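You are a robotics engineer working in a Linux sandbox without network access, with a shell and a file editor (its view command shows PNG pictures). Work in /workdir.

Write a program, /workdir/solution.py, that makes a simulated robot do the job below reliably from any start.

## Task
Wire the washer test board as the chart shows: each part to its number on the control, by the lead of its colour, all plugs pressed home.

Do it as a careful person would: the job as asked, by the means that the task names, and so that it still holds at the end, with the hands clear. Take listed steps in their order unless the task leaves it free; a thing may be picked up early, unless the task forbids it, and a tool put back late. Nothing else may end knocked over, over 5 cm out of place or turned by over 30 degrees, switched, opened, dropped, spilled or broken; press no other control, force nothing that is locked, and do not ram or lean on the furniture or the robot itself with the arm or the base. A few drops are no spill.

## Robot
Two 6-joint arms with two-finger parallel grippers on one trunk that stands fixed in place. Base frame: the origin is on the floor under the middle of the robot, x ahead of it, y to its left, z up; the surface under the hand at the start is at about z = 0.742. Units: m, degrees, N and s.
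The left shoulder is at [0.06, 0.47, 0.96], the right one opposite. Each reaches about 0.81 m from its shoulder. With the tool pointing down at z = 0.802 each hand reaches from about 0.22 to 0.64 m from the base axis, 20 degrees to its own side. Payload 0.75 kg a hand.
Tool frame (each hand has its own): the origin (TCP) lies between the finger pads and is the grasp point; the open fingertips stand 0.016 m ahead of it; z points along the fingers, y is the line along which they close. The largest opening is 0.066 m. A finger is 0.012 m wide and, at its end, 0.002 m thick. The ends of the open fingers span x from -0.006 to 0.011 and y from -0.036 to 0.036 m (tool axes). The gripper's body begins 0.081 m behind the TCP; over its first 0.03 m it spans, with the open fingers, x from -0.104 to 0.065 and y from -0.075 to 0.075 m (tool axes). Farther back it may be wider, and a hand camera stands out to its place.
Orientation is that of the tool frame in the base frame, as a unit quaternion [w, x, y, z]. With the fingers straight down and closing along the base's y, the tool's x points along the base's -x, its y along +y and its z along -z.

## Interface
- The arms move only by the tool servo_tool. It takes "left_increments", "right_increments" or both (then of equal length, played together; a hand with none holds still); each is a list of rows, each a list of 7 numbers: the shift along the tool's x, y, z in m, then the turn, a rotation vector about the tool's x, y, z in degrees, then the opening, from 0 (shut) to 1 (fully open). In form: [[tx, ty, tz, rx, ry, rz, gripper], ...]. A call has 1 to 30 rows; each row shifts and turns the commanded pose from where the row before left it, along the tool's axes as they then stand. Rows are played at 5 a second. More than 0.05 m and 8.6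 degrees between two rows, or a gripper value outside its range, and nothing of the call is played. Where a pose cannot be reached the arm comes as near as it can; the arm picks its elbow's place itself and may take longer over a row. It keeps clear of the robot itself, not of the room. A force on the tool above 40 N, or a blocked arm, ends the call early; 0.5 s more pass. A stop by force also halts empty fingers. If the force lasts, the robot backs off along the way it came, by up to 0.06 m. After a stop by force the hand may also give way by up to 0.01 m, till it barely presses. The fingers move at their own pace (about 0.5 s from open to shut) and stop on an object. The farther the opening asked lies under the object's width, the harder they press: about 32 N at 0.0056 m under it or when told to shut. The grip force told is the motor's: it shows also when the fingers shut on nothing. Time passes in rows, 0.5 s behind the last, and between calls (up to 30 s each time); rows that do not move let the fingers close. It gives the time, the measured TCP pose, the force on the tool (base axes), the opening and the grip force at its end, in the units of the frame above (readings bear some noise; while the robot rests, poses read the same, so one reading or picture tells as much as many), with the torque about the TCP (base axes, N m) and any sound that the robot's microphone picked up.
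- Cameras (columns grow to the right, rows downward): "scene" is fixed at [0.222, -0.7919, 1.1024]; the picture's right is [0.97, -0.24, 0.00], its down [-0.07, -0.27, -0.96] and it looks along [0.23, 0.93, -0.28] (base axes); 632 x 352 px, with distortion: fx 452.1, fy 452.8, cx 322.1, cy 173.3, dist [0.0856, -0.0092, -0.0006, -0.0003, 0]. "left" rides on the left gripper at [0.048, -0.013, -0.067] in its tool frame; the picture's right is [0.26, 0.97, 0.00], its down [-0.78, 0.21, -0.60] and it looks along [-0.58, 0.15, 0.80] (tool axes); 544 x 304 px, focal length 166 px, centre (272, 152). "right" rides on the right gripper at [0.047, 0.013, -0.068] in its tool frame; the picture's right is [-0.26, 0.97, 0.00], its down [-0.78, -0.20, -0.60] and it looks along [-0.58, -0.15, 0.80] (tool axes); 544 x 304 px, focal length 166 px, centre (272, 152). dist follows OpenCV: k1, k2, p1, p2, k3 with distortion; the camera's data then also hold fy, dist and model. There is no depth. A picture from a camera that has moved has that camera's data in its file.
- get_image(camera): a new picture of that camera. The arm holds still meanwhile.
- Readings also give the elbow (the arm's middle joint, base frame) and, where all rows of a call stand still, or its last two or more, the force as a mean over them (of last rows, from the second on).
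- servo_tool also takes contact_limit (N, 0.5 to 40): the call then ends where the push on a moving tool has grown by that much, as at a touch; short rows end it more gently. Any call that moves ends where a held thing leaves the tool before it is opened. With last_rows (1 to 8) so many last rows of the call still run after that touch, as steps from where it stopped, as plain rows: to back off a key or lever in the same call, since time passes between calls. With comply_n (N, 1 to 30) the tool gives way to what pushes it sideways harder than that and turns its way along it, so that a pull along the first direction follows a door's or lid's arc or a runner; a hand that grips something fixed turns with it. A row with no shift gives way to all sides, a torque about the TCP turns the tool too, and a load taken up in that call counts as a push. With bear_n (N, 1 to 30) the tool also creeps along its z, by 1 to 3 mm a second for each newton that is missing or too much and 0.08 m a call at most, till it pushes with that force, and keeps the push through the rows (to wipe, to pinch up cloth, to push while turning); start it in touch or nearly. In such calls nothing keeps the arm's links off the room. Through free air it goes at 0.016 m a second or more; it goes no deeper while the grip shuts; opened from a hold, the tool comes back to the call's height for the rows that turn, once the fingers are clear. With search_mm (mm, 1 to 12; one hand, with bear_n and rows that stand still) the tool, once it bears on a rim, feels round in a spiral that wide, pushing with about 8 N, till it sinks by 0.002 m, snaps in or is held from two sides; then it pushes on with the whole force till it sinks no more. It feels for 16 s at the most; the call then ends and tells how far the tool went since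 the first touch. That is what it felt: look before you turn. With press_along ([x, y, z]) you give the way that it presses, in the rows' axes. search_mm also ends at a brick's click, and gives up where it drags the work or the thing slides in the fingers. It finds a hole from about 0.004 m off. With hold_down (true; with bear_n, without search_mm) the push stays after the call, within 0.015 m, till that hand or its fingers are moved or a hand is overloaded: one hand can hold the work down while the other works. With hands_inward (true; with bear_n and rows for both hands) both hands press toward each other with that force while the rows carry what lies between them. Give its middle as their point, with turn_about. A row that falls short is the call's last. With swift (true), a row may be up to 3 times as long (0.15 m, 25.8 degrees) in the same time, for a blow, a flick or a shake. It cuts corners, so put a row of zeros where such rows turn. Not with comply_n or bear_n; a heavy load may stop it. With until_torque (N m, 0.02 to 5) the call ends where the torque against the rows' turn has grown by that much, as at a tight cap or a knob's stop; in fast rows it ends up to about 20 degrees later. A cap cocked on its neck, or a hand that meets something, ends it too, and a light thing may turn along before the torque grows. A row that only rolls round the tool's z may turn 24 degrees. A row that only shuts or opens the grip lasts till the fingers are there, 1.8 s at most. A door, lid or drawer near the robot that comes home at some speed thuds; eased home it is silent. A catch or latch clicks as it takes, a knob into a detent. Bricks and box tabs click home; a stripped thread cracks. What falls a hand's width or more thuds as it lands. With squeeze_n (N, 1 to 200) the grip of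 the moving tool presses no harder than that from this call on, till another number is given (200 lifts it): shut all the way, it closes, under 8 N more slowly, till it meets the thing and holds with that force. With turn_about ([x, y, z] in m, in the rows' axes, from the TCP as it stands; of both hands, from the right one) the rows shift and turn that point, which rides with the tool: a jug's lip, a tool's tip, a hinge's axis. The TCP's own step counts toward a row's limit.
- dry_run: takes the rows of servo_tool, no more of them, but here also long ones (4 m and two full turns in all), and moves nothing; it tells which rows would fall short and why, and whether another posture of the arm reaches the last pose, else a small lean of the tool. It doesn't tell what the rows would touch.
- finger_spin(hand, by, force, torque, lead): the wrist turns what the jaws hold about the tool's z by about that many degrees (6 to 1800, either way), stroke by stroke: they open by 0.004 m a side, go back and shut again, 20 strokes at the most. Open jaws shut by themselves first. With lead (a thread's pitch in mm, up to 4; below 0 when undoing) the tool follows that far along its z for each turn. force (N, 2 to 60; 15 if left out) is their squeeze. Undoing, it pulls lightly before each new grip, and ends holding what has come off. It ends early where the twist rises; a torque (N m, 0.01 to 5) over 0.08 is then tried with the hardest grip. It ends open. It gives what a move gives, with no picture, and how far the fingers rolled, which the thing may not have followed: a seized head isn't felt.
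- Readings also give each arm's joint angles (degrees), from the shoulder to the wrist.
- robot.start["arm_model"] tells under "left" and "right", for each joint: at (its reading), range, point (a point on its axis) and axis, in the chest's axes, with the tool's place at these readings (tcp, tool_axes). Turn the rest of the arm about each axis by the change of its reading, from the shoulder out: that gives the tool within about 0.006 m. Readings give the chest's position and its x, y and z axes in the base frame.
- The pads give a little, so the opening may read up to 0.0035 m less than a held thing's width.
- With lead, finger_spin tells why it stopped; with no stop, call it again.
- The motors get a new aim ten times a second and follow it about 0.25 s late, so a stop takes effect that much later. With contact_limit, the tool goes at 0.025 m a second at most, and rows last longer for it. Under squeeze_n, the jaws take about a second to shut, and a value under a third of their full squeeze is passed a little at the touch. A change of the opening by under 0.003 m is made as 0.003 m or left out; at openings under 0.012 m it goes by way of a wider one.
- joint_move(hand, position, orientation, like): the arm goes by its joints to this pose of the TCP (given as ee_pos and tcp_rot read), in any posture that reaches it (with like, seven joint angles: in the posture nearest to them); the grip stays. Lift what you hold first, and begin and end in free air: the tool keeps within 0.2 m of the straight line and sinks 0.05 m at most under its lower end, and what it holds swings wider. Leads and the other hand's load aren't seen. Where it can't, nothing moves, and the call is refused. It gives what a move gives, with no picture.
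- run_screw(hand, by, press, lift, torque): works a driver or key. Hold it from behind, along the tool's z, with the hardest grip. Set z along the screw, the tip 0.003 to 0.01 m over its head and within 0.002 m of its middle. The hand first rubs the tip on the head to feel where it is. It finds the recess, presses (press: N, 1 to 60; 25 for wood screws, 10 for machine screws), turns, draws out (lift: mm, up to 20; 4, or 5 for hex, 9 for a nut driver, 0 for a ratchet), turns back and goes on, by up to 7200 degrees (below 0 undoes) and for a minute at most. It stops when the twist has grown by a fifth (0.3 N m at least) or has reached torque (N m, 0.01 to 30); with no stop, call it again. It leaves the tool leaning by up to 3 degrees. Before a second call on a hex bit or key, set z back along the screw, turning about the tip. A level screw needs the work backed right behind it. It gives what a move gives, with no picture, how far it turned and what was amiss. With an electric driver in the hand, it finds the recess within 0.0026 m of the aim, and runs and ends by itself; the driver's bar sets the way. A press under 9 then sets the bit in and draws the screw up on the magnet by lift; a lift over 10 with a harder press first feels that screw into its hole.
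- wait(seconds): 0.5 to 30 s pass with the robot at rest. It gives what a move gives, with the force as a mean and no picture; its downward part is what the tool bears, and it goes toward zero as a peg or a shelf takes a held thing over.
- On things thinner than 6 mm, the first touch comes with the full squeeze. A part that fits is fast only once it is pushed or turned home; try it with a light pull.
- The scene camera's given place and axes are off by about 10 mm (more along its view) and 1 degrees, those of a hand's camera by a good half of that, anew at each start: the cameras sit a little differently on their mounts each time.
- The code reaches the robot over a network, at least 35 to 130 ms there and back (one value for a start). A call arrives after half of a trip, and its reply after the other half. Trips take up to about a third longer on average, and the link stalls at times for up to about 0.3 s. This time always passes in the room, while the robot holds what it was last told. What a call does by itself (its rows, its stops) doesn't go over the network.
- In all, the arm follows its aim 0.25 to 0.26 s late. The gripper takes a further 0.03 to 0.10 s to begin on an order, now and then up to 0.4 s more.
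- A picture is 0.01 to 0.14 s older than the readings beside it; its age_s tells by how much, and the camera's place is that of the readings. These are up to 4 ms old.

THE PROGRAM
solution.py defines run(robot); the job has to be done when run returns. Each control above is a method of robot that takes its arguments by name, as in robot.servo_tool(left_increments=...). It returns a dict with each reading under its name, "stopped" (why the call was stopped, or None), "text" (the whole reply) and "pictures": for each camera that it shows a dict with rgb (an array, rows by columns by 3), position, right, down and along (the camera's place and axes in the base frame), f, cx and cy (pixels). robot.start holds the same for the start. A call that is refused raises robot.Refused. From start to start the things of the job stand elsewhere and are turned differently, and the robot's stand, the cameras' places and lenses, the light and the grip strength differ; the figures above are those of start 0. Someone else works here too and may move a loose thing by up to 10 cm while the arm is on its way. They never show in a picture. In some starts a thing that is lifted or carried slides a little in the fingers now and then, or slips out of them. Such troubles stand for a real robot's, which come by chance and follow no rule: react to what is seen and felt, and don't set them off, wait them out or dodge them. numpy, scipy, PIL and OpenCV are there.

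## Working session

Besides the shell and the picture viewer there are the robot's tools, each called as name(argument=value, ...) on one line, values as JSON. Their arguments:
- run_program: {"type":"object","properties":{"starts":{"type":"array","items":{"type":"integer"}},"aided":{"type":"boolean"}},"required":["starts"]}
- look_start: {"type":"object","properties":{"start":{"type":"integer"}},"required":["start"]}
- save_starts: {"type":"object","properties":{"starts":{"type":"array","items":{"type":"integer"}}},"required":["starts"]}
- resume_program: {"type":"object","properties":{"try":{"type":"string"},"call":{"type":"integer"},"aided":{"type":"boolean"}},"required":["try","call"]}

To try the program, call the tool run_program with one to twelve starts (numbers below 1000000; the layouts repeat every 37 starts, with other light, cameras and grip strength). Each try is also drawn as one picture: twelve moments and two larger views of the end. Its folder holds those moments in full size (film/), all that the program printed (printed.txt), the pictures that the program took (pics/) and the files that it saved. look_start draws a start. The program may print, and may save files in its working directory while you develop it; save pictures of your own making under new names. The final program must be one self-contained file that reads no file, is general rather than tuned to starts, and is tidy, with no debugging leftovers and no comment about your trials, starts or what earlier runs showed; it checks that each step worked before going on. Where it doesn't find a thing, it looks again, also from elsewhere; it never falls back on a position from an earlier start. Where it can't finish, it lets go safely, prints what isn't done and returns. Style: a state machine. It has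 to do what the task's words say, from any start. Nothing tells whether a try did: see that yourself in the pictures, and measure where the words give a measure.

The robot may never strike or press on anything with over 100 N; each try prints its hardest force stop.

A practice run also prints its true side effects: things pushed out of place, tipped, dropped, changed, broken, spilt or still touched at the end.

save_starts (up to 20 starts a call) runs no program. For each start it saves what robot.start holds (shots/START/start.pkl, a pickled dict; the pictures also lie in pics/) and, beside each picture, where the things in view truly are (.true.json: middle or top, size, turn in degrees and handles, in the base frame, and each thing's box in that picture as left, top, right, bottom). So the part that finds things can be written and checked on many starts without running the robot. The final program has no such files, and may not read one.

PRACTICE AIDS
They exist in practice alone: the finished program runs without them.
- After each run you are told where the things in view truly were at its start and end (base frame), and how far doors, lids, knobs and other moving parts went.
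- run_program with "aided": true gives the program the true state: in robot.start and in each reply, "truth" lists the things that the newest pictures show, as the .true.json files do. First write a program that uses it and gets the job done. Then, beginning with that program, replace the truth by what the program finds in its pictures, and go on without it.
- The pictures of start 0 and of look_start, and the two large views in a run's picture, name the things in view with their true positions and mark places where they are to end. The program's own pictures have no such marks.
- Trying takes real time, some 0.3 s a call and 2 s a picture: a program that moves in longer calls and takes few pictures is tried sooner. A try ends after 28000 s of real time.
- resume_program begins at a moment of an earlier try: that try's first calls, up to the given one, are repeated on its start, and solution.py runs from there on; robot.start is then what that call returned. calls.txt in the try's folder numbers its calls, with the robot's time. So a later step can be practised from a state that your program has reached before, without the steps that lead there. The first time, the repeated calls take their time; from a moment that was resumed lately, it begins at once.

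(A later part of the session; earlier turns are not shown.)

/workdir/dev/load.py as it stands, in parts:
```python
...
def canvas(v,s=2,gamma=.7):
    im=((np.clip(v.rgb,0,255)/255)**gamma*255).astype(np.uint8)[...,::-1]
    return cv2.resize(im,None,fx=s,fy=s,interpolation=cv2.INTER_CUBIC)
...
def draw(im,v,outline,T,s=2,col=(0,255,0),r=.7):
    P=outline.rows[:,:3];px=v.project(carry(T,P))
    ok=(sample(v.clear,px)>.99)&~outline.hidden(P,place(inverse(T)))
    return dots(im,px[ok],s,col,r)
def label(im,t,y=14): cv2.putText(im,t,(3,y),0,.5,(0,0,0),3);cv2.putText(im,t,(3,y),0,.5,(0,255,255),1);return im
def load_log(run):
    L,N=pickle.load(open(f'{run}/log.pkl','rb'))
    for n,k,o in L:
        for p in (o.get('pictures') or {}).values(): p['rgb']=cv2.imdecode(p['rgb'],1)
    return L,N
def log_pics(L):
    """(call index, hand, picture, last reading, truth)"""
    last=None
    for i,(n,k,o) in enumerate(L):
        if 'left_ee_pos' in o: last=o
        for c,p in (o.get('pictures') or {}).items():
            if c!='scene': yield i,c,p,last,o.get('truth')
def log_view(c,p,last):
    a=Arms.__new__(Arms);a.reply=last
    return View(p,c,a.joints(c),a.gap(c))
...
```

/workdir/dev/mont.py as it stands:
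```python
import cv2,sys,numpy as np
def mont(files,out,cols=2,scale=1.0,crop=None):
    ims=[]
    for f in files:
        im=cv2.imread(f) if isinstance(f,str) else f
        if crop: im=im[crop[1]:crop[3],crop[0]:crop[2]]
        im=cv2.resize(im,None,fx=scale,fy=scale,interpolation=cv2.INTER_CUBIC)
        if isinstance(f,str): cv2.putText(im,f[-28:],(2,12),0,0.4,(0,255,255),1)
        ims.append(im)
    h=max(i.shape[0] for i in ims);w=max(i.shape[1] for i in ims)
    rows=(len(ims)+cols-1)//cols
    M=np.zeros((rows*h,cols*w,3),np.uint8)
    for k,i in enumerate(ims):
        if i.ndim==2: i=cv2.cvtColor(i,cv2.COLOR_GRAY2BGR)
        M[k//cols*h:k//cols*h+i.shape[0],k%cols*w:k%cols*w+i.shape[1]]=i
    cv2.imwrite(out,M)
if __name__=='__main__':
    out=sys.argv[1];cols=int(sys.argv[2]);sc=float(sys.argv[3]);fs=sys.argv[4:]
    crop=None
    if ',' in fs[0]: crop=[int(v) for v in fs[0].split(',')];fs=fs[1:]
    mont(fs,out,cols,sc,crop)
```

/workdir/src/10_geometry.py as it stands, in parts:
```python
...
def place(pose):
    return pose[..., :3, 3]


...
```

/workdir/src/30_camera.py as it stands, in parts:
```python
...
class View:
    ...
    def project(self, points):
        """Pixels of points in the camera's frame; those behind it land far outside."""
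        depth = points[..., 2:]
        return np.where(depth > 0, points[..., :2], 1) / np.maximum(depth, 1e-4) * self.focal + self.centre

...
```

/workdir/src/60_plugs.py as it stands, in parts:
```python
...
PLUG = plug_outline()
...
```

```bash
cd /workdir && cat src/30_camera.py src/40_board.py src/45_rig.py src/60_plugs.py; cat dev/build.py dev/load.py; ls dev src
```

```text
# ---------------------------------------------------------------- hand cameras

# Convex pieces of one finger: tool x, distance from the gripping face, tool z (mm).
FINGER_PIECES = [
    [(8.5, 0, 16.8), (-0.5, -0.5, 15.5), (8.5, 2, 16), (-25, 6, -50), (-24, 7, -56), (20, 4.5, -38),
     (20, 25.5, -38), (-25, 25.5, -50), (19.5, 7, -57)],
    [(x, y, z) for x, z in ((19.5, -37), (24.2, -41.9), (26.4, -44.6), (27.5, -47.1), (27.6, -50.3),
                            (26.3, -53.2), (24.2, -55.6), (19.5, -57.5)) for y in (5.5, 26)],
    [(x, y, z) for x in (19.5, -19) for y in (7, 26) for z in (-56, -74)],
]


def finger_outline(gap, length):
    """The outer edges of both fingers, over the given share of their length."""
    outline = Outline()
    for side in (1, -1):
        for start, end, dark in (((8.5, 1.7, 16), (17.9, 21.1, -30), -X),
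                                 ((-0.5, -0.3, 15.2), (-22, 5.7, -42), side * Y)):
            start, end = ((np.array(point) + Y * gap / MM / 2) * [1, side, 1] for point in (start, end))
            outline.line(start, start + (end - start) * length, 1.5, dark)
    return outline


def picture_pose(picture):
    pose = shift(picture["position"])
    axes = np.array([picture["right"], picture["down"], picture["along"]]).T
    pose[:3, :3] = Rotation.from_matrix(axes).as_matrix()
    return pose


class View:
    """One picture of a hand camera, with the state of its arm."""

    def __init__(self, picture, hand, joints, gap):
        self.hand, self.joints, self.gap = hand, joints, gap
        self.focal = picture["f"]
        self.centre = np.array([picture["cx"], picture["cy"]]) - 0.5
        self.rgb = cv2.GaussianBlur(np.asarray(picture["rgb"], np.float32), (0, 0), 0.6)
        self.clear = np.pad(np.ones(np.array(self.rgb.shape[:2]) - 6, np.float32), 3)
        self.pose = picture_pose(picture)
        logs = np.log(self.rgb + 8)
        self.light = logs.mean(-1)
        self.chroma = logs[..., ::2] - logs[..., 1:2]
        self.chroma -= self.grey_point()
        self.maps = {}

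    def grey_point(self):
        """The colour cast: the commonest nearly neutral chroma."""
        chroma = self.chroma[::4, ::4][self.light[::4, ::4] > 4]
        grey = np.zeros(2, np.float32)
        for width in (0.15, 0.12, 0.1, 0.08, 0.08):
            weights = np.exp(-0.5 * (norm(chroma - grey) / width) ** 2)
            grey = weights @ chroma / (weights.sum() + 1)
        return grey

    def project(self, points):
        """Pixels of points in the camera's frame; those behind it land far outside."""
        depth = points[..., 2:]
        return np.where(depth > 0, points[..., :2], 1) / np.maximum(depth, 1e-4) * self.focal + self.centre

    def pixels(self, points):
        return self.project(carry(inverse(self.pose), points))

    def rays(self, pixels):
        flat = (pixels - self.centre) / self.focal
        return unit(np.c_[flat, np.ones(len(flat))]) @ self.pose[:3, :3].T

    def mask_fingers(self, mount):
        covered = np.zeros(self.clear.shape, np.uint8)
        for piece in FINGER_PIECES:
            for side in (1, -1):
                points = carry(inverse(mount), (np.array(piece) * MM + Y * self.gap / 2) * [1, side, 1])
                points[:, 2] = np.maximum(points[:, 2], MM)
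                cv2.fillConvexPoly(covered, cv2.convexHull(self.project(points).round().astype(np.int32)), 1)
        self.clear *= 1 - cv2.dilate(covered, np.ones((5, 5), np.uint8))


def fit_mount(views, mount):
    """The camera's true pose in the tool frame, from the open fingers' edges; and the fit's share."""
    spread = np.diag([5 * MM] * 3 + [0.5 * DEG] * 3)

    def in_camera(_, values):
        return inverse(mount @ twist(values))

    tips = fit_edges(views, finger_outline(views[0].gap, 0.5), in_camera, spread, (30, 8), tries=100)
    fit = fit_edges(views, finger_outline(views[0].gap, 1), in_camera, spread, (6, 3), tips.values)
    return mount @ twist(fit.values), fit.share


# ---------------------------------------------------------------- the board

# Board frame (mm): origin in the mouth of the middle part's socket, x toward the control, z up.
PART_YS = (144, 72, 0, -72, -144)
CONTROL_X = 134.7
CONTROL_YS = (104, 52, 0, -52, -104)
BOARD_XS, BOARD_YS, BOARD_Z, TABLE_Z = (-67.5, 169.1), (-187.7, 187.7), -33.5, -45.5


def board_outline():
    outline = Outline()
    outline.box(BOARD_XS, BOARD_YS, (TABLE_Z, BOARD_Z), 5, 0.5)
    outline.box((103.1, 156.4), (-134.2, 134.2), (BOARD_Z, 0), 3, 0.7)
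    for y in CONTROL_YS:
        outline.patch((CONTROL_X - 3.6, CONTROL_X + 3.6), (y - 6.7, y + 6.7), 0, 2, 1, 1.5)
    for y in PART_YS:
        outline.patch((-3.6, 3.6), (y - 6.7, y + 6.7), 0, 2, 1, 1.5)
        outline.box((-12.7, 12.7), (y - 14.7, y + 14.7), (BOARD_Z, 0), 3)
        outline.patch((-65.5, -52.7), (y - 33.5, y + 33.5), BOARD_Z, 5, -1, 0.5)
        outline.solid((-44, -13), (y - 22, y + 22), (BOARD_Z, -5))
    return outline


def board_swatches():
    """Groups of points with the colour they should show (wood, red, blue), and their weights."""
    ys, xs = np.linspace(-175, 175, 15), np.linspace(-40, 155, 8)
    groups = [(lattice((30, 60, 90), ys, [BOARD_Z]), 0, 2), (lattice(xs, (-178, 178), [BOARD_Z]), 0, 2),
              (lattice(xs, (-199, 199), [TABLE_Z]), 0, -1), (lattice([-79], ys, [TABLE_Z]), 0, -1),
              (lattice((112, 148), ys[2:-2], [0]), 0, -1), (lattice((-6, 6), PART_YS, [0]), 0, -1),
              (lattice((-32, -24), (9, 17), [0]), 1, 1), (lattice((-32, -24), (-9, -17), [0]), 2, 1)]
    points = np.vstack([group for group, _, _ in groups]) * MM
    weights = np.vstack([np.tile(np.eye(3)[colour] * weight / len(group), (len(group), 1))
                         for group, colour, weight in groups])
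    return points, weights


BOARD = board_outline()


def find_board(view):
    """Search a whole picture for the board: its pose in the camera and the share of edges met."""
    red, blue = view.chroma[..., 0], view.chroma[..., 1]
    wood = ramp(0.6 * red - 0.8 * blue, 0.2, 0.4) * ramp(red, 0.75, 0.55) * ramp(red, 0.02, 0.1)
    colours = cv2.GaussianBlur(np.dstack([wood, ramp(red, 0.5, 0.8), ramp(blue - red, 0.4, 0.8)]), (0, 0), 2)
    points, weights = board_swatches()
    to_camera = inverse(view.pose)

    def score(values):
        return (sample(colours, view.project(carry(to_camera @ twist(values), points))) * weights).sum((1, 2))

    grid = lattice(np.arange(0.22, 0.62, 0.012), np.arange(-0.26, 0.26, 0.012), [0.785], [0], [0],
                   np.arange(-20, 21, 10) * DEG)
    spread = np.array([8 * MM] * 3 + [3 * DEG] * 3)
    found, _ = climb(score, grid[np.argsort(-score(grid))[:6]], spread, rounds=10, brood=100)
    fits = []
    for rough in to_camera @ twist(found[:3]):
        fit = fit_edges([view], BOARD, lambda _, values: rough @ twist(values), np.diag(spread), (10, 5, 3))
        fits.append((rough @ twist(fit.values), fit.share))
    return max(fits, key=lambda fit: fit[1])


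# ---------------------------------------------------------------- calibration

class Rig:
    """The arms' true geometry and the board's place, as all pictures of the board so far tell them."""

    # For each arm: offsets of the joints' readings, of its foot and of its tool.
    SPREAD = np.array([[1.5, 0.7, 0.7, 3, 2, 2.5], [3 * MM] * 3 + [DEG] * 3, [MM] * 3 + [0.5 * DEG] * 3])

    def __init__(self):
        self.errors = {hand: np.zeros((3, 6)) for hand in HANDS}
        self.sightings = {hand: [] for hand in HANDS}
        self.mount = {}
        self.board = None

    def foot(self, hand):
        return shift(SHOULDER[hand]) @ twist(self.errors[hand][1]) @ shift(-SHOULDER[hand])

    def tool(self, hand, joints):
        """The tool's true pose at these readings."""
        return self.foot(hand) @ forward(hand, joints + self.errors[hand][0]) @ twist(self.errors[hand][2])

    def joints(self, hand, poses):
        """The readings at which the tool truly has these poses."""
        plain = inverse(self.foot(hand)) @ poses @ inverse(twist(self.errors[hand][2]))
        return solve(hand, plain) - self.errors[hand][0]

    def learn(self, view, rough=None, doubt=1.0):
        """Calibrate by a view if it shows the board well; gives the board's pose as this view has it."""
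        rough = inverse(view.pose) @ self.board if rough is None else rough
        spread = np.diag([MM] * 3 + [0.4 * DEG] * 3) * doubt
        spread[:3, 3:] = np.cross(place(inverse(rough)), spread[3:, 3:]).T
        fit = fit_edges([view], BOARD, lambda _, values: rough @ twist(values), spread, (3 + 2 * doubt, 4, 3))
        if fit.share < 0.5 or fit.met < 40:
            return None
        covariance = 4 * inverse(fit.information + np.eye(6)) + np.diag([0.4 * MM] * 3 + [0.1 * DEG] * 3) ** 2
        seen = rough @ twist(fit.values)
        self.sightings[view.hand].append((view.joints, seen, np.linalg.cholesky(inverse(covariance)).T))
        if self.board is None:
            self.board = view.pose @ seen
        self.adjust()
        return view.pose @ seen

    def adjust(self):
        data = {hand: [np.array(part) for part in zip(*rows)] for hand, rows in self.sightings.items() if rows}

        def misses(values):
            self.board = shift(values[:3] * MM) @ turn(Z, values[3])
            self.errors = dict(zip(HANDS, values[4:].reshape(2, 3, 6) * self.SPREAD))
            parts = [values[4:]]
            for hand, (joints, seen, whitening) in data.items():
                gaps = untwist(inverse(self.board) @ self.tool(hand, joints) @ self.mount[hand] @ seen)
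                parts.append((whitening @ gaps[..., None]).ravel())
            return np.concatenate(parts)

        errors = np.array([self.errors[hand] for hand in HANDS]) / self.SPREAD
        start = np.r_[place(self.board) / MM, heading(self.board[:, 0]), errors.ravel()]
        misses(least_squares(misses, start, loss="soft_l1", f_scale=2, ftol=1e-4, max_nfev=30).x)


# ---------------------------------------------------------------- seeing the plugs

# Plug frame (mm): origin in the middle of the body, z toward the metal tip, y along the wide side.
BODY = np.array([6, 9, 11])
TIP = np.array([2.8, 6, 19])
# For each colour: its direction in the chroma plane, and where it begins to count and counts in full.
HUES = {"red": (-5, 0.2, 0.65), "green": (-143, 0.12, 0.55), "blue": (133, 0.2, 0.55), "yellow": (-82, 0.3, 0.8)}


def plug_outline():
    outline = Outline()
    outline.box(*((-half, half) for half in BODY - 0.15), 1.5)
    outline.box((-TIP[0], TIP[0]), (-TIP[1], TIP[1]), (BODY[2], TIP[2]), 1.2)
    return outline


def plug_probes():
    """Triples of points, one on the lead's colour and two off it, for the sides, the cable and the tip.

    Each point lies sideways (in half widths of the body, plus mm), along the plug and toward the camera.
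    """
    sides = [[(side, -2 * side, z, 0), (side, 2 * side, z - 1, 0), (side, 2 * side, z + 1, 0)]
             for side in (1, -1) for z in (-5, 5)]
    cable = [[(0, 0, z, 0), (0, 6, z, 0), (0, -6, z, 0)] for z in (-19, -23, -27, -32)]
    ends = [[(0, 2.5 * side, 8, 6), (0, 2.5 * side, 16, 3), (0, 0, 17, 3)] for side in (1, -1)]
    ends += [[(side, -3 * side, -8, 0), (side, -side, -17, 0), (side, -side, -20, 0)] for side in (1, -1)]
    return np.reshape([sides, cable, ends], (-1, 4))


PLUG = plug_outline()
PROBES = plug_probes()


def likeness(view, colour):
    """How much each pixel looks like a lead of this colour."""
    if colour not in view.maps:
        if colour in HUES:
            angle, low, high = HUES[colour]
            along, across = np.moveaxis(view.chroma @ turn(Z, angle)[:2, :2], -1, 0)
            values = ramp(along - 1.2 * np.abs(across), low, high)
        else:
            values = ramp(view.light, 5.2, 2.8) * 2 * ramp(norm(view.chroma), 0.45, 0.2)
        view.maps = {colour: values.astype(np.float32)}
    return view.maps[colour]


def plug_contrast(views, colour, poses):
    """How well a plug at each pose stands out in the views, from -1 to 1."""
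    total, weight = 0, 0.7
    for view in views:
        in_camera = inverse(view.pose) @ poses
        eyes = place(inverse(in_camera))
        toward = unit(eyes * [1, 1, 0])[:, None]
        aside = np.cross(Z, toward)
        widths = (np.abs(aside) @ BODY * PROBES[:, 0] + PROBES[:, 1])[..., None]
        pixels = view.project(carry(in_camera, (widths * aside + PROBES[:, 2:3] * Z + PROBES[:, 3:] * toward) * MM))
        values = sample(likeness(view, colour), pixels).reshape(-1, 3, 4, 3)
        weights = sample(view.clear, pixels).reshape(values.shape).min(-1)
        weights *= np.minimum(1, 0.2 * norm(eyes[:, :2]) / norm(eyes) ** 2)[:, None, None] ** 2
        total += (weights * np.tanh((values[..., 0] - values[..., 1:].max(-1)) / 0.35)).sum(-1)
        weight += weights.sum(-1)
    return (total / weight).mean(1) - (total / weight).std(1) / 2


def fit_plug(views, pose, spread, reaches=(5, 3)):
    """Lay the plug's edges on the views, each of which may be a little off; gives the pose and the fit."""
    def in_camera(view, values):
        first = 6 + 2 * views.index(view)
        drift = np.c_[values[:, first:first + 2], np.zeros(len(values))]
        return shift(drift) @ inverse(view.pose) @ pose @ twist(values[:, :6])

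    fit = fit_edges(views, PLUG, in_camera, np.diag([*spread] + [0.6 * MM] * 2 * len(views)), reaches)
    return pose @ twist(fit.values[:6]), fit


def views_of(views, position, most=5):
    """The nearest views that show a place."""
    shown = [view for view in views if sample(view.clear, view.pixels(position[None]))[0] > 0.99]
    return sorted(shown, key=lambda view: norm(place(view.pose) - position))[:most]


def locate_plug(views, colour, guess, doubt=4 * MM):
    """The pose of a loose plug near a guess, and how sure that is."""
    spread = np.array([doubt] * 3 + [10 * DEG] * 2 + [0])
    found, _ = climb(lambda values: plug_contrast(views, colour, guess @ twist(values)), np.zeros((2, 6)), spread)
    rough = guess @ twist(found[0])
    fits = [fit_plug(views, rough @ turn(Z, roll), [1.5 * MM] * 3 + [4 * DEG] * 2 + [12 * DEG]) for roll in (0, 90)]
    pose, fit = max(fits, key=lambda entry: entry[1].share)
    return pose, (fit.share + plug_contrast(views, colour, pose[None])[0]) / 2


def plug_guesses(views, colour, board, most):
    """Likely poses of lying plugs, from the views laid onto level planes around the board."""
    xs, ys = np.arange(-160, 330, 5), np.arange(-480, 480, 5)
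    places, blobs = [], []
    for level, chance in ((6, 1), (18, 0.8), (34, 0.6), (52, 0.6)):
        points = carry(board, lattice(xs, ys, [TABLE_Z + level]) * MM).reshape(len(xs), len(ys), 3)
        total, weight = 0, 0
        for view in views:
            pixels, sight = view.pixels(points), place(view.pose) - points
            weights = sample(view.clear, pixels) * (0.2 * sight[..., 2] / (sight ** 2).sum(-1)) ** 2
            total, weight = total + weights * sample(likeness(view, colour), pixels), weight + weights
        spot, ground = (cv2.GaussianBlur(total, (0, 0), size) / (cv2.GaussianBlur(weight, (0, 0), size) + 1e-6)
                        for size in (0.7, 4))
        places.append(points.reshape(-1, 3))
        blobs.append(((spot - ground) * ramp(weight, 0.05, 0.4) * chance).ravel())
    places = np.concatenate(places)[np.argsort(-np.concatenate(blobs))[:700]]
    poses = shift(places)[:, None] @ turn(Z, np.arange(0, 360, 15)) @ turn(Y, -90)
    scores = plug_contrast(views, colour, poses.reshape(-1, 4, 4)).reshape(len(places), -1)
    guesses = []
    while len(guesses) < most and scores.max() > 0.05:
        best = np.unravel_index(scores.argmax(), scores.shape)
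        guesses.append(poses[best])
        scores[norm(places - places[best[0]]) < 14 * MM] = 0
    return guesses
"""build solution.py from src/*.py; --debug (log), --main file, --set 'code', --resume run_dir index (state at or before log index)"""
import sys,glob,pickle
a=sys.argv[1:]
src=''.join(open(f).read() for f in sorted(glob.glob('/workdir/src/*.py')))
if '--main' in a: src+='\n\n'+open(a[a.index('--main')+1]).read()
if '--set' in a: src+='\n\n'+a[a.index('--set')+1]+'\n'
if '--resume' in a:
    i=a.index('--resume');L,N=pickle.load(open(a[i+1]+'/log.pkl','rb'))
    st=[n for n in N if n[0]=='state' and n[2]<=int(a[i+2])][-1]
    src+='\nRESUME=%r\n'%((st[1],st[3]),);print('resume state',st[1],'log index',st[2])
if '--debug' in a: src+='\n\n'+open('/workdir/dev/debug.py').read()
else: src=''.join(l for l in src.splitlines(True) if not l.rstrip().endswith('#D'))
open('/workdir/solution.py','w').write(src)
compile(src,'solution.py','exec')
print(len(src.splitlines()),'lines')
"""dev helper: exec all src files into this namespace, plus drawing helpers"""
import glob,pickle,sys,time,json,os
sys.path.insert(0,'/workdir/dev')
for _f in sorted(glob.glob('/workdir/src/*.py')):
    exec(compile(open(_f).read(),_f,'exec'))
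from mont import mont
np.set_printoptions(suppress=True,linewidth=220,precision=3)
def read_pose(d,h):
    q=d[h+'_tcp_rot'];T=shift(d[h+'_ee_pos']);T[:3,:3]=Rotation.from_quat([q[1],q[2],q[3],q[0]]).as_matrix();return T
def canvas(v,s=2,gamma=.7):
    im=((np.clip(v.rgb,0,255)/255)**gamma*255).astype(np.uint8)[...,::-1]
    return cv2.resize(im,None,fx=s,fy=s,interpolation=cv2.INTER_CUBIC)
def dots(im,px,s=2,col=(0,255,0),r=1):
    for p in px:
        if abs(p).max()<3000: cv2.circle(im,(int(round(((p[0]+.5)*s-.5)*4)),int(round(((p[1]+.5)*s-.5)*4))),int(r*4),col,-1,cv2.LINE_AA,2)
    return im
def draw(im,v,outline,T,s=2,col=(0,255,0),r=.7):
    P=outline.rows[:,:3];px=v.project(carry(T,P))
    ok=(sample(v.clear,px)>.99)&~outline.hidden(P,place(inverse(T)))
    return dots(im,px[ok],s,col,r)
def label(im,t,y=14): cv2.putText(im,t,(3,y),0,.5,(0,0,0),3);cv2.putText(im,t,(3,y),0,.5,(0,255,255),1);return im
def load_log(run):
    L,N=pickle.load(open(f'{run}/log.pkl','rb'))
    for n,k,o in L:
        for p in (o.get('pictures') or {}).values(): p['rgb']=cv2.imdecode(p['rgb'],1)
    return L,N
def log_pics(L):
    """(call index, hand, picture, last reading, truth)"""
    last=None
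    for i,(n,k,o) in enumerate(L):
        if 'left_ee_pos' in o: last=o
        for c,p in (o.get('pictures') or {}).items():
            if c!='scene': yield i,c,p,last,o.get('truth')
def log_view(c,p,last):
    a=Arms.__new__(Arms);a.reply=last
    return View(p,c,a.joints(c),a.gap(c))
def dataset(s):
    """calibrated views and true plugs of a collector run"""
    if s in (0,3,4,6,21,35):
        L,N=load_log(f'runs/018_start{s}');rig=Rig();rig.mount,rig.errors,rig.sightings,rig.board=N[0]
    else:
        L,N=load_log(f'runs/017_start{s}');rig=Rig();rig.mount,_,obs=pickle.load(open('dev/calib1.pkl','rb'))[s]
        for x in obs: rig.sightings[x[1]].append((x[2],x[3],np.linalg.cholesky(np.linalg.inv(np.linalg.inv(x[4])*4+np.diag([.4*MM]*3+[.1*DEG]*3)**2)).T))
        x=obs[1];rig.board=forward(x[1],x[2])@rig.mount[x[1]]@x[3];rig.adjust()
    V=[];T={}
    for i,c,p,last,tr in log_pics(L):
        v=log_view(c,p,last);v.mask_fingers(rig.mount[c]);v.pose=rig.tool(c,v.joints)@rig.mount[c];v.i=i;V.append(v)
        for t in tr or []:
            if 'plug' in t['name']: T[t['name'].split()[0],tuple(np.round(t['centre'],2))]=shift(t['centre'])@turn(Z,t['yaw']+90)@turn(Y,90)@shift(.0015*Z)
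    return rig,V,[(k[0],P) for k,P in T.items()]
SETS=(0,3,4,6,21,35,2,8,18,1)
dev:
ba.py
boards.pkl
boards0.pkl
bot0.py
bot1.py
bot2.py
build.py
calib1.pkl
calib1.py
calib2.py
calib3.py
debug.py
exp.py
finger_ba.py
fric.py
fric2.py
grid.py
kin.py
lay.py
lib0.py
load.py
m_collect.py
m_collect2.py
mont.py
ortho.py
plot.py
t_ortho.py
t_plan.py
t_plugs.py

src:
10_geometry.py
15_kinematics.py
20_edges.py
30_camera.py
40_board.py
45_rig.py
50_arms.py
60_plugs.py
70_planner.py
80_job.py
```

View /workdir/runs/019_start0/film.png

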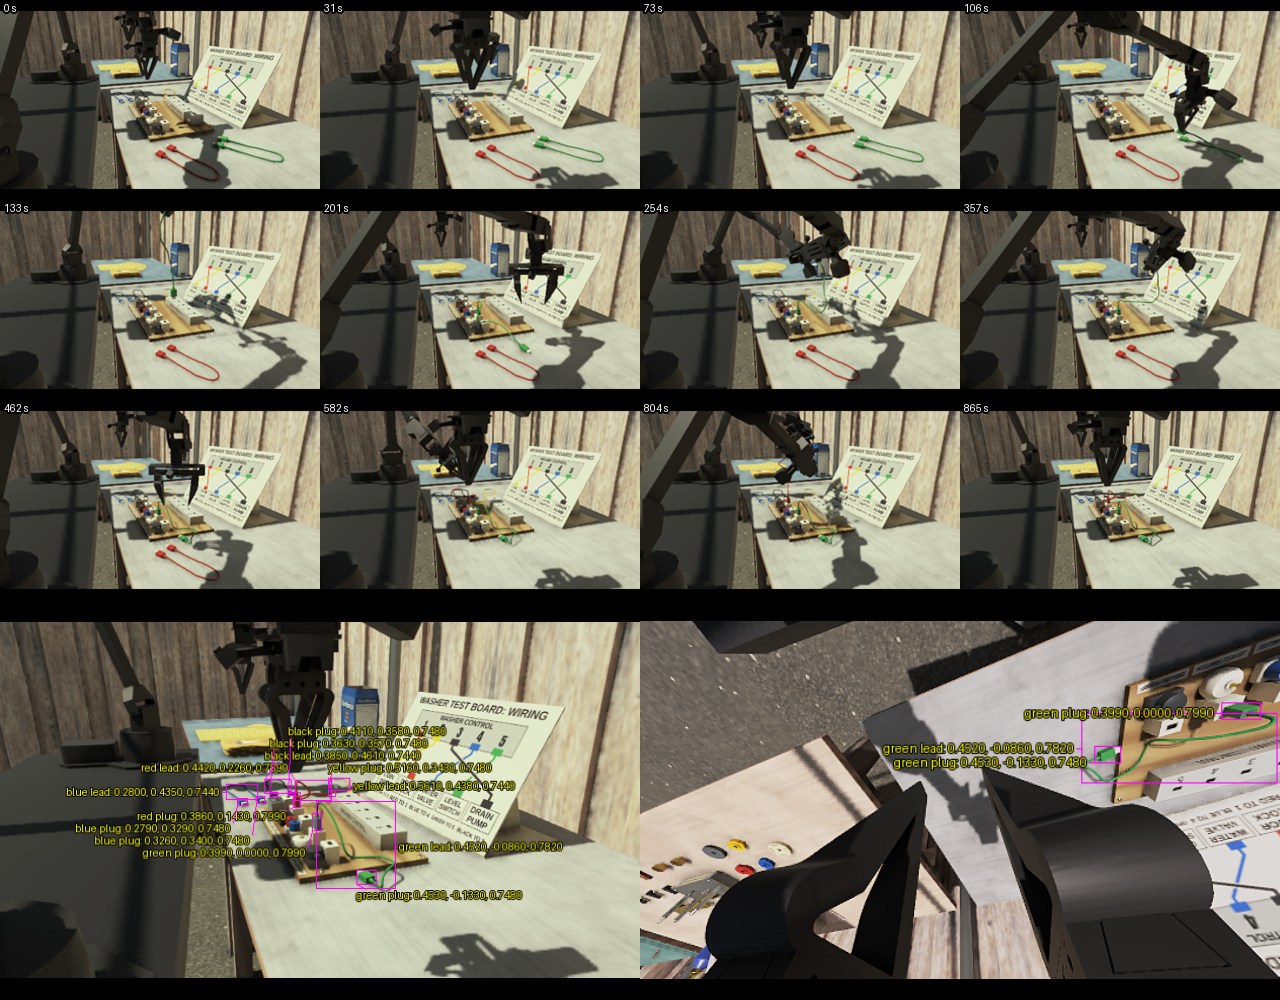

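```bash
cd /workdir && grep -v "survey\|seen\|STOP\|board" runs/019_start3/trace.txt | cut -c1-170; cat dev/debug.py; ls runs | tr '\n' ' '
```

```text
7 t7 mount left 0.873 0.697
28 t43 mount right 0.865 0.752
45 t76 ===== green (0, -72) right 30
53 t108 pick right 0.742 0.256 [143 -291 -39] [57 -0.4 2.4] [-0.0 -82 0.0]
55 t109 pick right 0.774 0.228 [143 -290 -37] [57 -1.5 2.8] [-0.0 -82 -0.0]
59 t113 shut right 16.8 [1.7 0.5 -3.5 0.2 -83 0.1]
61 t115 held right 0.578 43.6 [2.3 0.0 1.3 0.1 -6.7 0.1] [-1.1 -0.0 -4.6 -0.1 -76 0.0]
61 t115 meet 1.34 [-12.4 -108 469] [0.7 0.6 0.4] 0.0581 [47 1.1 68 13.5 57 115] [44 23 69 105 56 40] [32 4.7 88 89 62 51]
66 t132 held left right 0.614 114 [-4.4 -0.1 0.5 0.0 5.7 -0.0] [3.7 0.1 -4.8 -0.1 -82 0.0]
70 t137 shut left 16.8 [0.7 0.3 10.4 -166 -0.3 -69]
75 t142 held left right 0.681 91.4 [-0.2 0.0 -1.8 0.1 0.6 -0.2] [0.7 -0.0 12.2 166 0.3 70]
78 t146 shut right 16.8 [0.3 1.3 -2.7 -0.1 -30 -0.0]
82 t149 held left right 0.711 98.6 [-0.4 -0.1 0.7 -0.1 1.2 -0.2] [0.8 0.1 -3.4 0.2 -31 0.2]
91 t192 held right 0.603 36.6 [-1.3 0.0 0.8 -0.2 1.9 -0.1] [2.2 0.1 -4.1 0.4 -33 0.2]
94 t195 hover [-0.6 -0.6 -4.5 -0.1 -0.1 -0.0] [65 42 81 -43 49 89]
95 t212 pressed False [-0.1 -0.1 4.0 -1.3 -1.5 -0.9] [-2.1 -3.7 11.4]
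99 t215 held right 0.648 39.4 [-0.3 0.0 0.3 -0.1 3.1 -0.1] [2.8 0.1 -4.3 0.5 -36 0.2]
102 t218 hover [-0.6 -0.2 -4.5 -0.1 -0.3 0.1] [66 42 82 -48 49 94]
103 t224 pressed True [-0.9 0.6 7.8 -0.1 -1.5 0.1] [0.0 -1.2 1.6]
106 t227 ===== green (134.7, -104) right 30
113 t243 pick right 0.829 0.129 [111 -285 -32] [-0.8 -55 -15.9] [-64 -64 -73]
115 t244 pick right 0.815 0.157 [112 -286 -30] [-2.2 -56 -10.3] [-64 -64 -73]
120 t249 shut right 11 [-0.2 -1.6 -4.1 -64 -64 -73]
122 t251 held right 0.623 43.9 [0.1 -1.0 -0.0 -8.2 0.1 0.7] [-0.1 -0.1 -4.1 -58 -58 -76]
122 t251 meet 2.2 [-6.9 -8.2 216] [-0.9 -0.3 0.5] 0.196 [42 31 93 100 57 112] [31 32 91 89 77 115] [74 32 97 -117 59 -61]
132 t296 held left right 0.647 93.2 [0.0 4.3 -0.1 -1.1 0.1 0.2] [-0.1 -4.3 -4.1 -57 -57 -77]
135 t300 shut left 10.8 [-0.4 0.1 10.2 101 -101 42]
142 t320 held left right 0.608 73.9 [-0.0 0.2 -0.7 -0.1 -0.1 -0.1] [0.0 -0.1 10.9 101 -101 42]
145 t324 shut right 16.8 [-0.4 0.4 -3.0 46 0.1 174]
149 t327 held left right 0.551 77.8 [-0.6 0.1 0.9 0.1 1.0 -0.2] [1.1 -0.1 -3.8 -0.0 -31 0.3]
158 t374 held right 0.615 38.6 [1.1 -0.0 -1.1 0.0 3.8 -0.1] [0.1 -0.0 -2.8 -0.0 -35 0.3]
163 t378 hover [0.9 0.1 -4.6 0.2 0.1 0.1] [51 50 66 -40 47 72]
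164 t397 pressed False [-2.0 -1.9 -0.6 -1.6 -2.3 -1.1] [-2.4 -1.7 9.0]
168 t399 held right 0.654 40.4 [0.0 -0.0 -0.0 0.0 5.8 -0.0] [0.4 -0.0 -2.7 -0.1 -40 0.4]
172 t403 hover [-0.6 -0.2 -4.8 0.0 -0.4 0.1] [52 49 71 -51 43 83]
173 t412 pressed True [1.2 0.2 7.4 -0.5 -2.9 0.2] [-1.6 -1.0 1.7]
176 t415 ===== red (0, 72) left 27.5
183 t429 pick right 0.79 0.181 [29 -276 -38] [57 2.1 4.8] [-143 -0.0 110]
185 t430 pick right 0.813 0.081 [29 -276 -34] [57 1.5 6.0] [-150 -0.0 100]
189 t434 shut right 16.8 [1.6 -0.1 10.2 150 0.0 -100]
191 t436 held right 0.743 41.2 [-0.3 0.0 -0.1 -0.3 1.3 0.0] [-1.5 -0.1 10.2 0.3 111 0.3]
191 t436 meet 1.28 [-38 -130 458] [0.0 1.0 0.2] 0.0615 [28 9.0 80 83 78 -9.4] [76 21 73 -110 48 8.8]
197 t460 held left right 0.625 88.5 [1.3 0.3 0.1 -0.4 -2.4 0.3] [-2.4 -0.4 10.3 0.8 114 0.5]
202 t466 shut left 16.8 [0.0 0.6 -2.2 -0.1 -27 -0.3]
206 t469 held left right 0.572 79.6 [-2.7 -0.1 1.6 -0.1 1.8 0.0] [2.8 0.1 -3.7 0.1 -29 -0.1]
214 t506 held left 0.417 22.7 [-1.3 -0.0 1.1 -0.0 -0.5 0.0] [4.0 0.1 -4.8 0.1 -29 -0.1]
218 t509 hover [-0.1 0.4 -4.1 -0.1 -0.1 0.1] [56 30 101 -42 40 82]
219 t528 pressed False [0.4 -2.8 0.9 1.4 -1.9 -0.0] [3.3 3.1 13.2]
223 t531 held left 0.414 22.4 [-0.6 -0.0 0.3 0.1 0.6 -0.0] [4.7 0.2 -5.0 0.0 -29 -0.1]
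227 t534 hover [0.5 -0.1 -3.8 0.0 0.1 -0.0] [57 30 101 -43 40 83]
228 t552 pressed False [-0.5 -0.6 1.7 1.0 -1.2 0.2] [1.9 1.9 8.4]
232 t555 held left 0.414 22.3 [-0.4 -0.0 0.1 0.1 0.2 -0.0] [5.1 0.2 -5.2 -0.1 -30 -0.0]
236 t558 hover [-0.1 -0.9 -4.5 0.2 0.0 0.1] [57 30 101 -43 40 83]
237 t572 pressed False [8.9 4.9 13.4 0.7 -0.3 0.1] [0.3 1.5 0.6]
243 t587 ===== red (0, 72) left 27.5
249 t595 pick left 0.792 0.103 [86 286 -36] [57 -0.4 -6.0] [-0.0 -82 -0.0]
251 t597 pick left 0.788 0.0791 [86 286 -37] [57 1.5 -1.3] [-0.0 -82 -0.0]
255 t602 shut left 16.8 [2.2 -0.4 -2.5 -0.1 -82 0.2]
257 t603 held left 0.622 51.5 [1.3 -0.0 -0.6 -0.1 -3.7 -0.2] [0.8 0.0 -1.9 0.3 -79 0.1]
257 t603 meet 1.64 [-13.8 27 453] [0.6 -0.7 0.3] 0.061 [50 -1.1 74 -0.2 53 115] [45 25 70 108 56 24] [29 7.0 86 86 68 40]
263 t627 held left right 0.588 110 [-4.3 -0.0 0.3 -0.2 6.8 0.1] [5.3 0.1 -1.6 0.4 -85 -0.1]
266 t631 shut right 16.8 [-0.3 -0.1 9.8 -166 -0.2 -69]
271 t637 held left right 0.711 102 [1.4 0.1 -1.7 -0.2 1.1 0.1] [-1.9 -0.1 11.5 -166 0.2 -70]
275 t642 shut left 16.8 [-0.3 -0.3 -3.3 0.1 -28 0.1]
279 t644 held left right 0.759 103 [0.0 -0.3 -0.0 0.0 1.4 0.1] [-0.2 0.3 -3.3 -0.1 -29 -0.1]
287 t685 held left 0.636 37.6 [0.7 -0.1 -0.3 -0.1 -0.3 -0.0] [-1.0 0.4 -3.0 0.1 -29 -0.1]
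291 t688 hover [-0.9 -0.1 -4.0 0.2 0.1 -0.3] [56 31 100 -41 40 81]
292 t701 pressed True [1.1 -0.7 6.1 1.8 -2.7 -0.1] [0.6 1.0 0.3]
295 t703 ===== red (134.7, 104) left 27.5
302 t721 pick left 0.743 2.85 [118 212 -36] [44 36 -5.1] [13.1 -74 17.0]
304 t725 pick left 0.77 2.83 [117 212 -33] [41 37 -13.1] [15.7 -89 15.7]
309 t735 shut left 16.8 [3.5 0.9 -3.2 15.8 -89 15.3]
311 t736 held left 0.567 54 [2.5 -0.1 2.3 0.0 1.6 -0.2] [1.3 0.1 -5.4 0.1 -92 0.2]
311 t736 meet 2.33 [15.5 -16.6 211] [0.1 -1.0 0.1] 0.202 [66 24 109 -124 56 -126] [36 45 74 94 77 -24] [34 30 104 118 67 -47]
319 t768 held left right 0.584 116 [-3.3 -0.1 -1.2 0.2 6.9 -0.1] [5.1 0.2 -3.6 -0.0 -99 0.5]
322 t773 shut right 17 [0.8 0.2 10.1 -166 -0.6 -69]
329 t790 held left right 0.686 96.8 [0.1 -0.1 -1.7 -0.0 1.1 -0.0] [0.4 0.1 11.9 -166 -0.0 -70]
332 t794 shut left 16.8 [0.8 0.6 -2.5 0.2 -27 0.0]
336 t796 held left right 0.754 109 [-0.2 -0.2 0.2 0.1 1.6 -0.0] [1.1 0.2 -2.7 -0.1 -29 0.0]
342 t822 held left 0.551 30.5 [0.2 -0.0 0.3 0.1 -1.0 0.0] [0.8 0.2 -3.0 -0.3 -28 0.1]
346 t825 hover [-0.0 -0.4 -4.7 0.2 0.0 -0.2] [41 42 78 -29 43 55]
347 t834 pressed True [0.3 -0.6 7.2 0.6 -2.2 0.1] [0.0 -1.0 3.8]
import pickle as _pk, time as _tm, zlib as _zl
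_run=run
NOTES=[]
TRACE=[]
def note(*a):
    f=lambda x:('%.3g'%x if isinstance(x,float) else '['+' '.join('%.1f'%v if abs(v)<20 else '%.0f'%v for v in x)+']' if isinstance(x,np.ndarray) else str(x))
    t=[o['time'] for _,_,o in SPY.log if 'time' in o][-1]
    TRACE.append('%d t%.0f '%(len(SPY.log)-1,t)+' '.join(map(f,a)))
def mmdeg(T): return untwist(T)/([MM]*3+[DEG]*3)
def shot(tag,views,pose):
    for v in views: NOTES.append(('shot',tag,v.index,inverse(v.pose)@pose,v.pose))
def snap(job,name):
    NOTES.append(('state',name,len(SPY.log)-1,_pk.dumps(dict(rig=vars(job.rig),arms={k:v for k,v in vars(job.arms).items() if k in('aim','slack','opening')},job={k:v for k,v in vars(job).items() if k not in('rig','arms','plan','views')}))))
class _Spy:
    def __init__(s,r): s.r=r;s.start=r.start;s.Refused=r.Refused;s.log=[('start',{},r.start)]
    def __getattr__(s,n):
        f=getattr(s.r,n)
        def g(**k):
            try: o=f(**k)
            except s.Refused as e:
                s.log.append((n,dict(k),{'refused':str(e)}));raise
            s.log.append((n,dict(k),o));return o
        return g
def run(robot):
    np.set_printoptions(suppress=True,linewidth=220,precision=3)
    spy=_Spy(robot);t=_tm.time();c=_tm.process_time()
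    globals()['SPY']=spy
    try: _run(spy)
    finally:
        L=[]
        for n,k,o in spy.log:
            o=dict(o)
            if o.get('pictures'): o['pictures']={c_:dict(p,rgb=cv2.imencode('.png',np.asarray(p['rgb']))[1]) for c_,p in o['pictures'].items()}
            L.append((n,k,o))
        open('trace.txt','w').write('\n'.join(TRACE)+'\n')
        _pk.dump((L,NOTES),open('log.pkl','wb'))
        print('real %.0f s, cpu %.0f s, pics %d'%(_tm.time()-t,_tm.process_time()-c,sum(n=='get_image' for n,_,_ in L)))
def resume(job,robot):
    if 'RESUME' not in globals(): return None
    name,blob=RESUME;d=_pk.loads(blob)
    vars(job.rig).update(d['rig']);vars(job.arms).update(d['arms']);seated=d['job'].pop('seated');vars(job).update(d['job']);job.seated.update(seated);job.views=[]
    return getattr(job,name)
003_start0 004_start0 005_start0 006_start0 006_start1 007_start0 008_start0 009_start0 010_start0 011_start0 012_start0 013_start0 014_start0 015_start0 016_start18 016_start2 016_start8 017_start1 017_start18 017_start2 017_start35 017_start6 017_start8 018_start0 018_start21 018_start3 018_start35 018_start4 018_start6 019_start0 019_start3 
```

```bash
cd /workdir && cat > dev/shots.py <<'EOF'
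"""shots.py run out.png cols half scale idx... : crops round the plug estimate with outline"""
exec(open('/workdir/dev/load.py').read())
run,out,cols,half,s=sys.argv[1],sys.argv[2],int(sys.argv[3]),int(sys.argv[4]),int(sys.argv[5])
L,N=load_log(run)
pics={i:(c,p,last) for i,c,p,last,_ in log_pics(L)}
want=sys.argv[6:]
ims=[]
for n in N:
    if n[0]!='shot': continue
    _,tag,i,T,vp=n
    if not any((w==tag) or (w.isdigit() and int(w)==i) or ('-' in w and int(w.split('-')[0])<=i<=int(w.split('-')[1])) for w in want): continue
    v=log_view(*pics[i]);im=canvas(v,s);draw(im,v,PLUG,T,s,(255,0,255),.6)
    c=v.project(place(T)[None])[0];x0=int(np.clip(c[0]-half,0,544-2*half));y0=int(np.clip(c[1]-half,0,304-2*half))
    ims.append(label(im[y0*s:(y0+2*half)*s,x0*s:(x0+2*half)*s].copy(),f'{i} {tag} {v.hand[0]}'))
while len(ims)%cols: ims.append(ims[0]*0)
cv2.imwrite(out,np.vstack([np.hstack(ims[k:k+cols]) for k in range(0,len(ims),cols)]))
EOF
python3 dev/shots.py runs/019_start3 view/a.png 4 40 4 205-220 286-293
```

```text
(no output)
```

View /workdir/view/a.png

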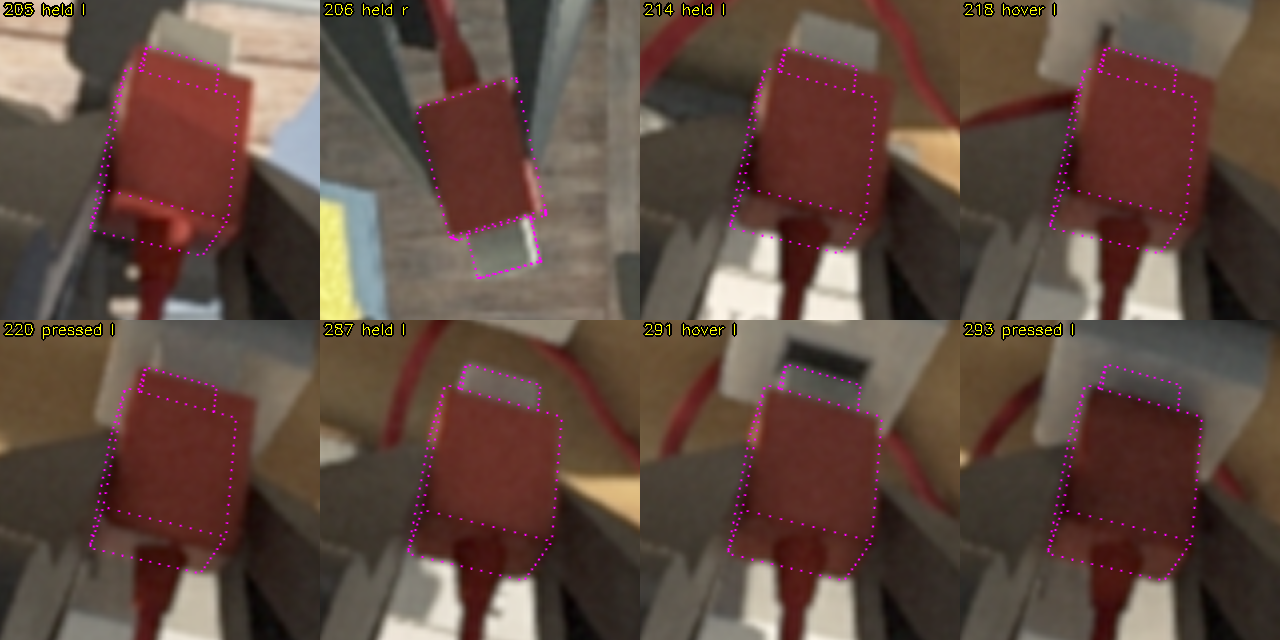

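```bash
cd /workdir && cat dev/calib3.py | cut -c1-220; python3 - <<'EOF'
import pickle
L,N=pickle.load(open('/workdir/runs/019_start3/log.pkl','rb'))
for i in (206,207):
    n,k,o=L[i];print(n,list(o.keys()))
    for t in o.get('truth',[]):
        if 'red' in t['name']: print(t)
print(L[207][2]['text'])
EOF
head -20 runs/019_start3/calls.txt | cut -c1-150; wc -l runs/019_start3/calls.txt
```

```text
exec(open('dev/load.py').read())
def grav(h,q):
    F=links(h,q);ax=[F[0][...,:3,2]*-SIDE[h],F[1][...,:3,1],F[2][...,:3,1],F[3][...,:3,2]*-SIDE[h],F[4][...,:3,1],F[5][...,:3,2]*-SIDE[h]]
    com=place(F[6]@shift([-.01,0,-.11]))
    out=[]
    for i in range(6):
        t=0
        for k,p,m in ((2,place(F[2]),.9),(3,place(F[3]),.6),(6,com,.8)):
            if i<k: t=t+m*(np.cross(p-place(F[i]),-Z*9.81)*ax[i]).sum(-1)
        out.append(t)
    return np.stack(out,-1)
def fit(s,opt,verbose=False):
    L,N=pickle.load(open(f'runs/018_start{s}/log.pkl','rb'));mount,err,S,board=N[0]
    O={h:[np.array(p) for p in zip(*S[h])] for h in HANDS}
    G={h:grav(h,O[h][0]) for h in HANDS}
    def raw(x,h):
        q,T,W=O[h];g=G[h];p=x[4:].reshape(2,-1,6)[HANDS.index(h)]
        B=shift(x[:3])@turn(Z,x[3])
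        qq=q+p[0]+p[2]*g*('g' in opt)+p[3]*(q-[45,30,70,0,60,0])/100*('s' in opt)+p[5]*np.tanh(g/.1)*('f' in opt)
        tool=shift(SHOULDER[h])@twist(p[4]*([MM]*3+[DEG]*3)*('b' in opt))@shift(-SHOULDER[h])@forward(h,qq)@twist(p[1]*([MM]*3+[DEG]*3))
        return untwist(inverse(B)@tool@mount[h]@T),untwist(inverse(tool)@B@inverse(mount[h]@T))
    sig=np.tile(np.r_[[2]*6,[1]*3,[.5]*3,[.5]*6,[1]*6,[3]*3,[1]*3,[.5]*6],2)
    def res(x): return np.concatenate([np.einsum('nij,nj->ni',O[h][2],raw(x,h)[0]).ravel() for h in HANDS]+[x[4:]/sig])
    f=least_squares(res,np.r_[place(board),heading(board[:,0]),np.zeros(len(sig))],loss='soft_l1',f_scale=2,x_scale='jac')
    r=np.vstack([raw(f.x,h)[1] for h in HANDS])/([MM]*3+[DEG]*3)
    print(s,opt.ljust(4),'cost %4.0f'%f.cost,np.median(abs(r),0)*1.48,'max',norm(r[:,:3]).max().round(1),f.x[:4])
    if verbose:
        for a in f.x[4:].reshape(2,-1,6): print(*[a[i].round(1) for i,k in enumerate('omgsbf') if k in 'om'+opt])
    return f,r
for s in (0,3,4,6,21,35):
    for opt in ('','b','bg','bs','bf'): fit(s,opt,opt=='bg')
get_image ['stopped', 'text', 'taken', 'truth', 'pictures']
{'name': 'red lead', 'centre': [0.297, -0.087, 1.082], 'corners': [[0.273, -0.087, 0.919], [0.273, -0.087, 0.919], [0.335, -0.088, 1.229], [0.335, -0.088, 1.229]], 'top_z': 1.229}
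{'name': 'red plug', 'centre': [0.272, -0.087, 0.899], 'size': [0.018, 0.012, 0.041], 'yaw': 175.0, 'tilt': 3, 'foot_top_z': [0.878, 0.92]}
{'name': 'red plug', 'centre': [0.354, -0.088, 1.233], 'size': [0.018, 0.012, 0.041], 'yaw': 2.0, 'tilt': 102, 'foot_top_z': [1.22, 1.246]}
servo_tool ['stopped', 'text', 'time', 'left_ee_pos', 'left_tcp_rot', 'left_contact_force', 'left_ft_torque', 'left_finger_gap', 'left_gripper_force', 'left_joint angles', 'left_elbow', 'right_ee_pos', 'right_tcp_rot', 'right_contact_force', 'right_ft_torque', 'right_finger_gap', 'right_gripper_force', 'right_joint angles', 'right_elbow', "right joints allow a turn about the tool's z of", 'chest position', 'chest axes', 'truth', 'pictures']
{'name': 'red lead', 'centre': [0.297, -0.087, 1.082], 'corners': [[0.273, -0.087, 0.919], [0.273, -0.087, 0.919], [0.335, -0.088, 1.229], [0.335, -0.088, 1.229]], 'top_z': 1.229}
{'name': 'red plug', 'centre': [0.272, -0.087, 0.899], 'size': [0.018, 0.012, 0.041], 'yaw': 175.0, 'tilt': 3, 'foot_top_z': [0.878, 0.92]}
{'name': 'red plug', 'centre': [0.354, -0.088, 1.233], 'size': [0.018, 0.012, 0.041], 'yaw': 1.0, 'tilt': 102, 'foot_top_z': [1.22, 1.246]}
time: 475.5
left_ee_pos: [0.3441, -0.087, 1.2368]
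left_tcp_rot: [0.656, 0.576, 0.252, 0.417]
left_contact_force: [0.0, 3.1, -0.3]
left_ft_torque: [0.04, -0.09, 0.05]
left_finger_gap: 0.0168
left_gripper_force: 32.6
left_joint angles: [74.7, 21.5, 0.0, 72.8, -112.4, 43.8, 10.6]
left_elbow: [0.1028, 0.3112, 1.2171]
right_ee_pos: [0.3341, -0.3232, 1.0895]
right_tcp_rot: [0.01, -0.013, 0.973, 0.231]
right_contact_force: [4.2, 0.5, 2.3]
right_ft_torque: [0.03, 0.04, 0.02]
right_finger_gap: 0.0318
right_gripper_force: 0.0
right_joint angles: [11.8, -15.5, 0.0, 105.0, 26.1, 84.4, 9.0]
right_elbow: [0.038, -0.475, 1.265]
right joints allow a turn about the tool's z of: [160.0, -180.0]
chest position: [0.0001, 0.0001, 0.9602]
chest axes: [[1.0, 0.0, 0.0], [0.0, 1.0, 0.0], [0.0, 0.0, 1.0]]
1 0.1 s get_image
2 0.2 s get_image
3 3.5 s servo_tool
4 3.6 s get_image
5 7.0 s servo_tool
6 7.2 s get_image
7 7.4 s get_image
8 9.8 s servo_tool
9 9.9 s get_image
10 13.1 s servo_tool
11 13.2 s get_image
12 16.8 s servo_tool
13 16.9 s get_image
14 22.3 s servo_tool
15 22.4 s get_image
16 25.1 s servo_tool
17 25.2 s get_image
18 31.2 s servo_tool
19 31.3 s get_image
20 33.3 s servo_tool
351 runs/019_start3/calls.txt
```

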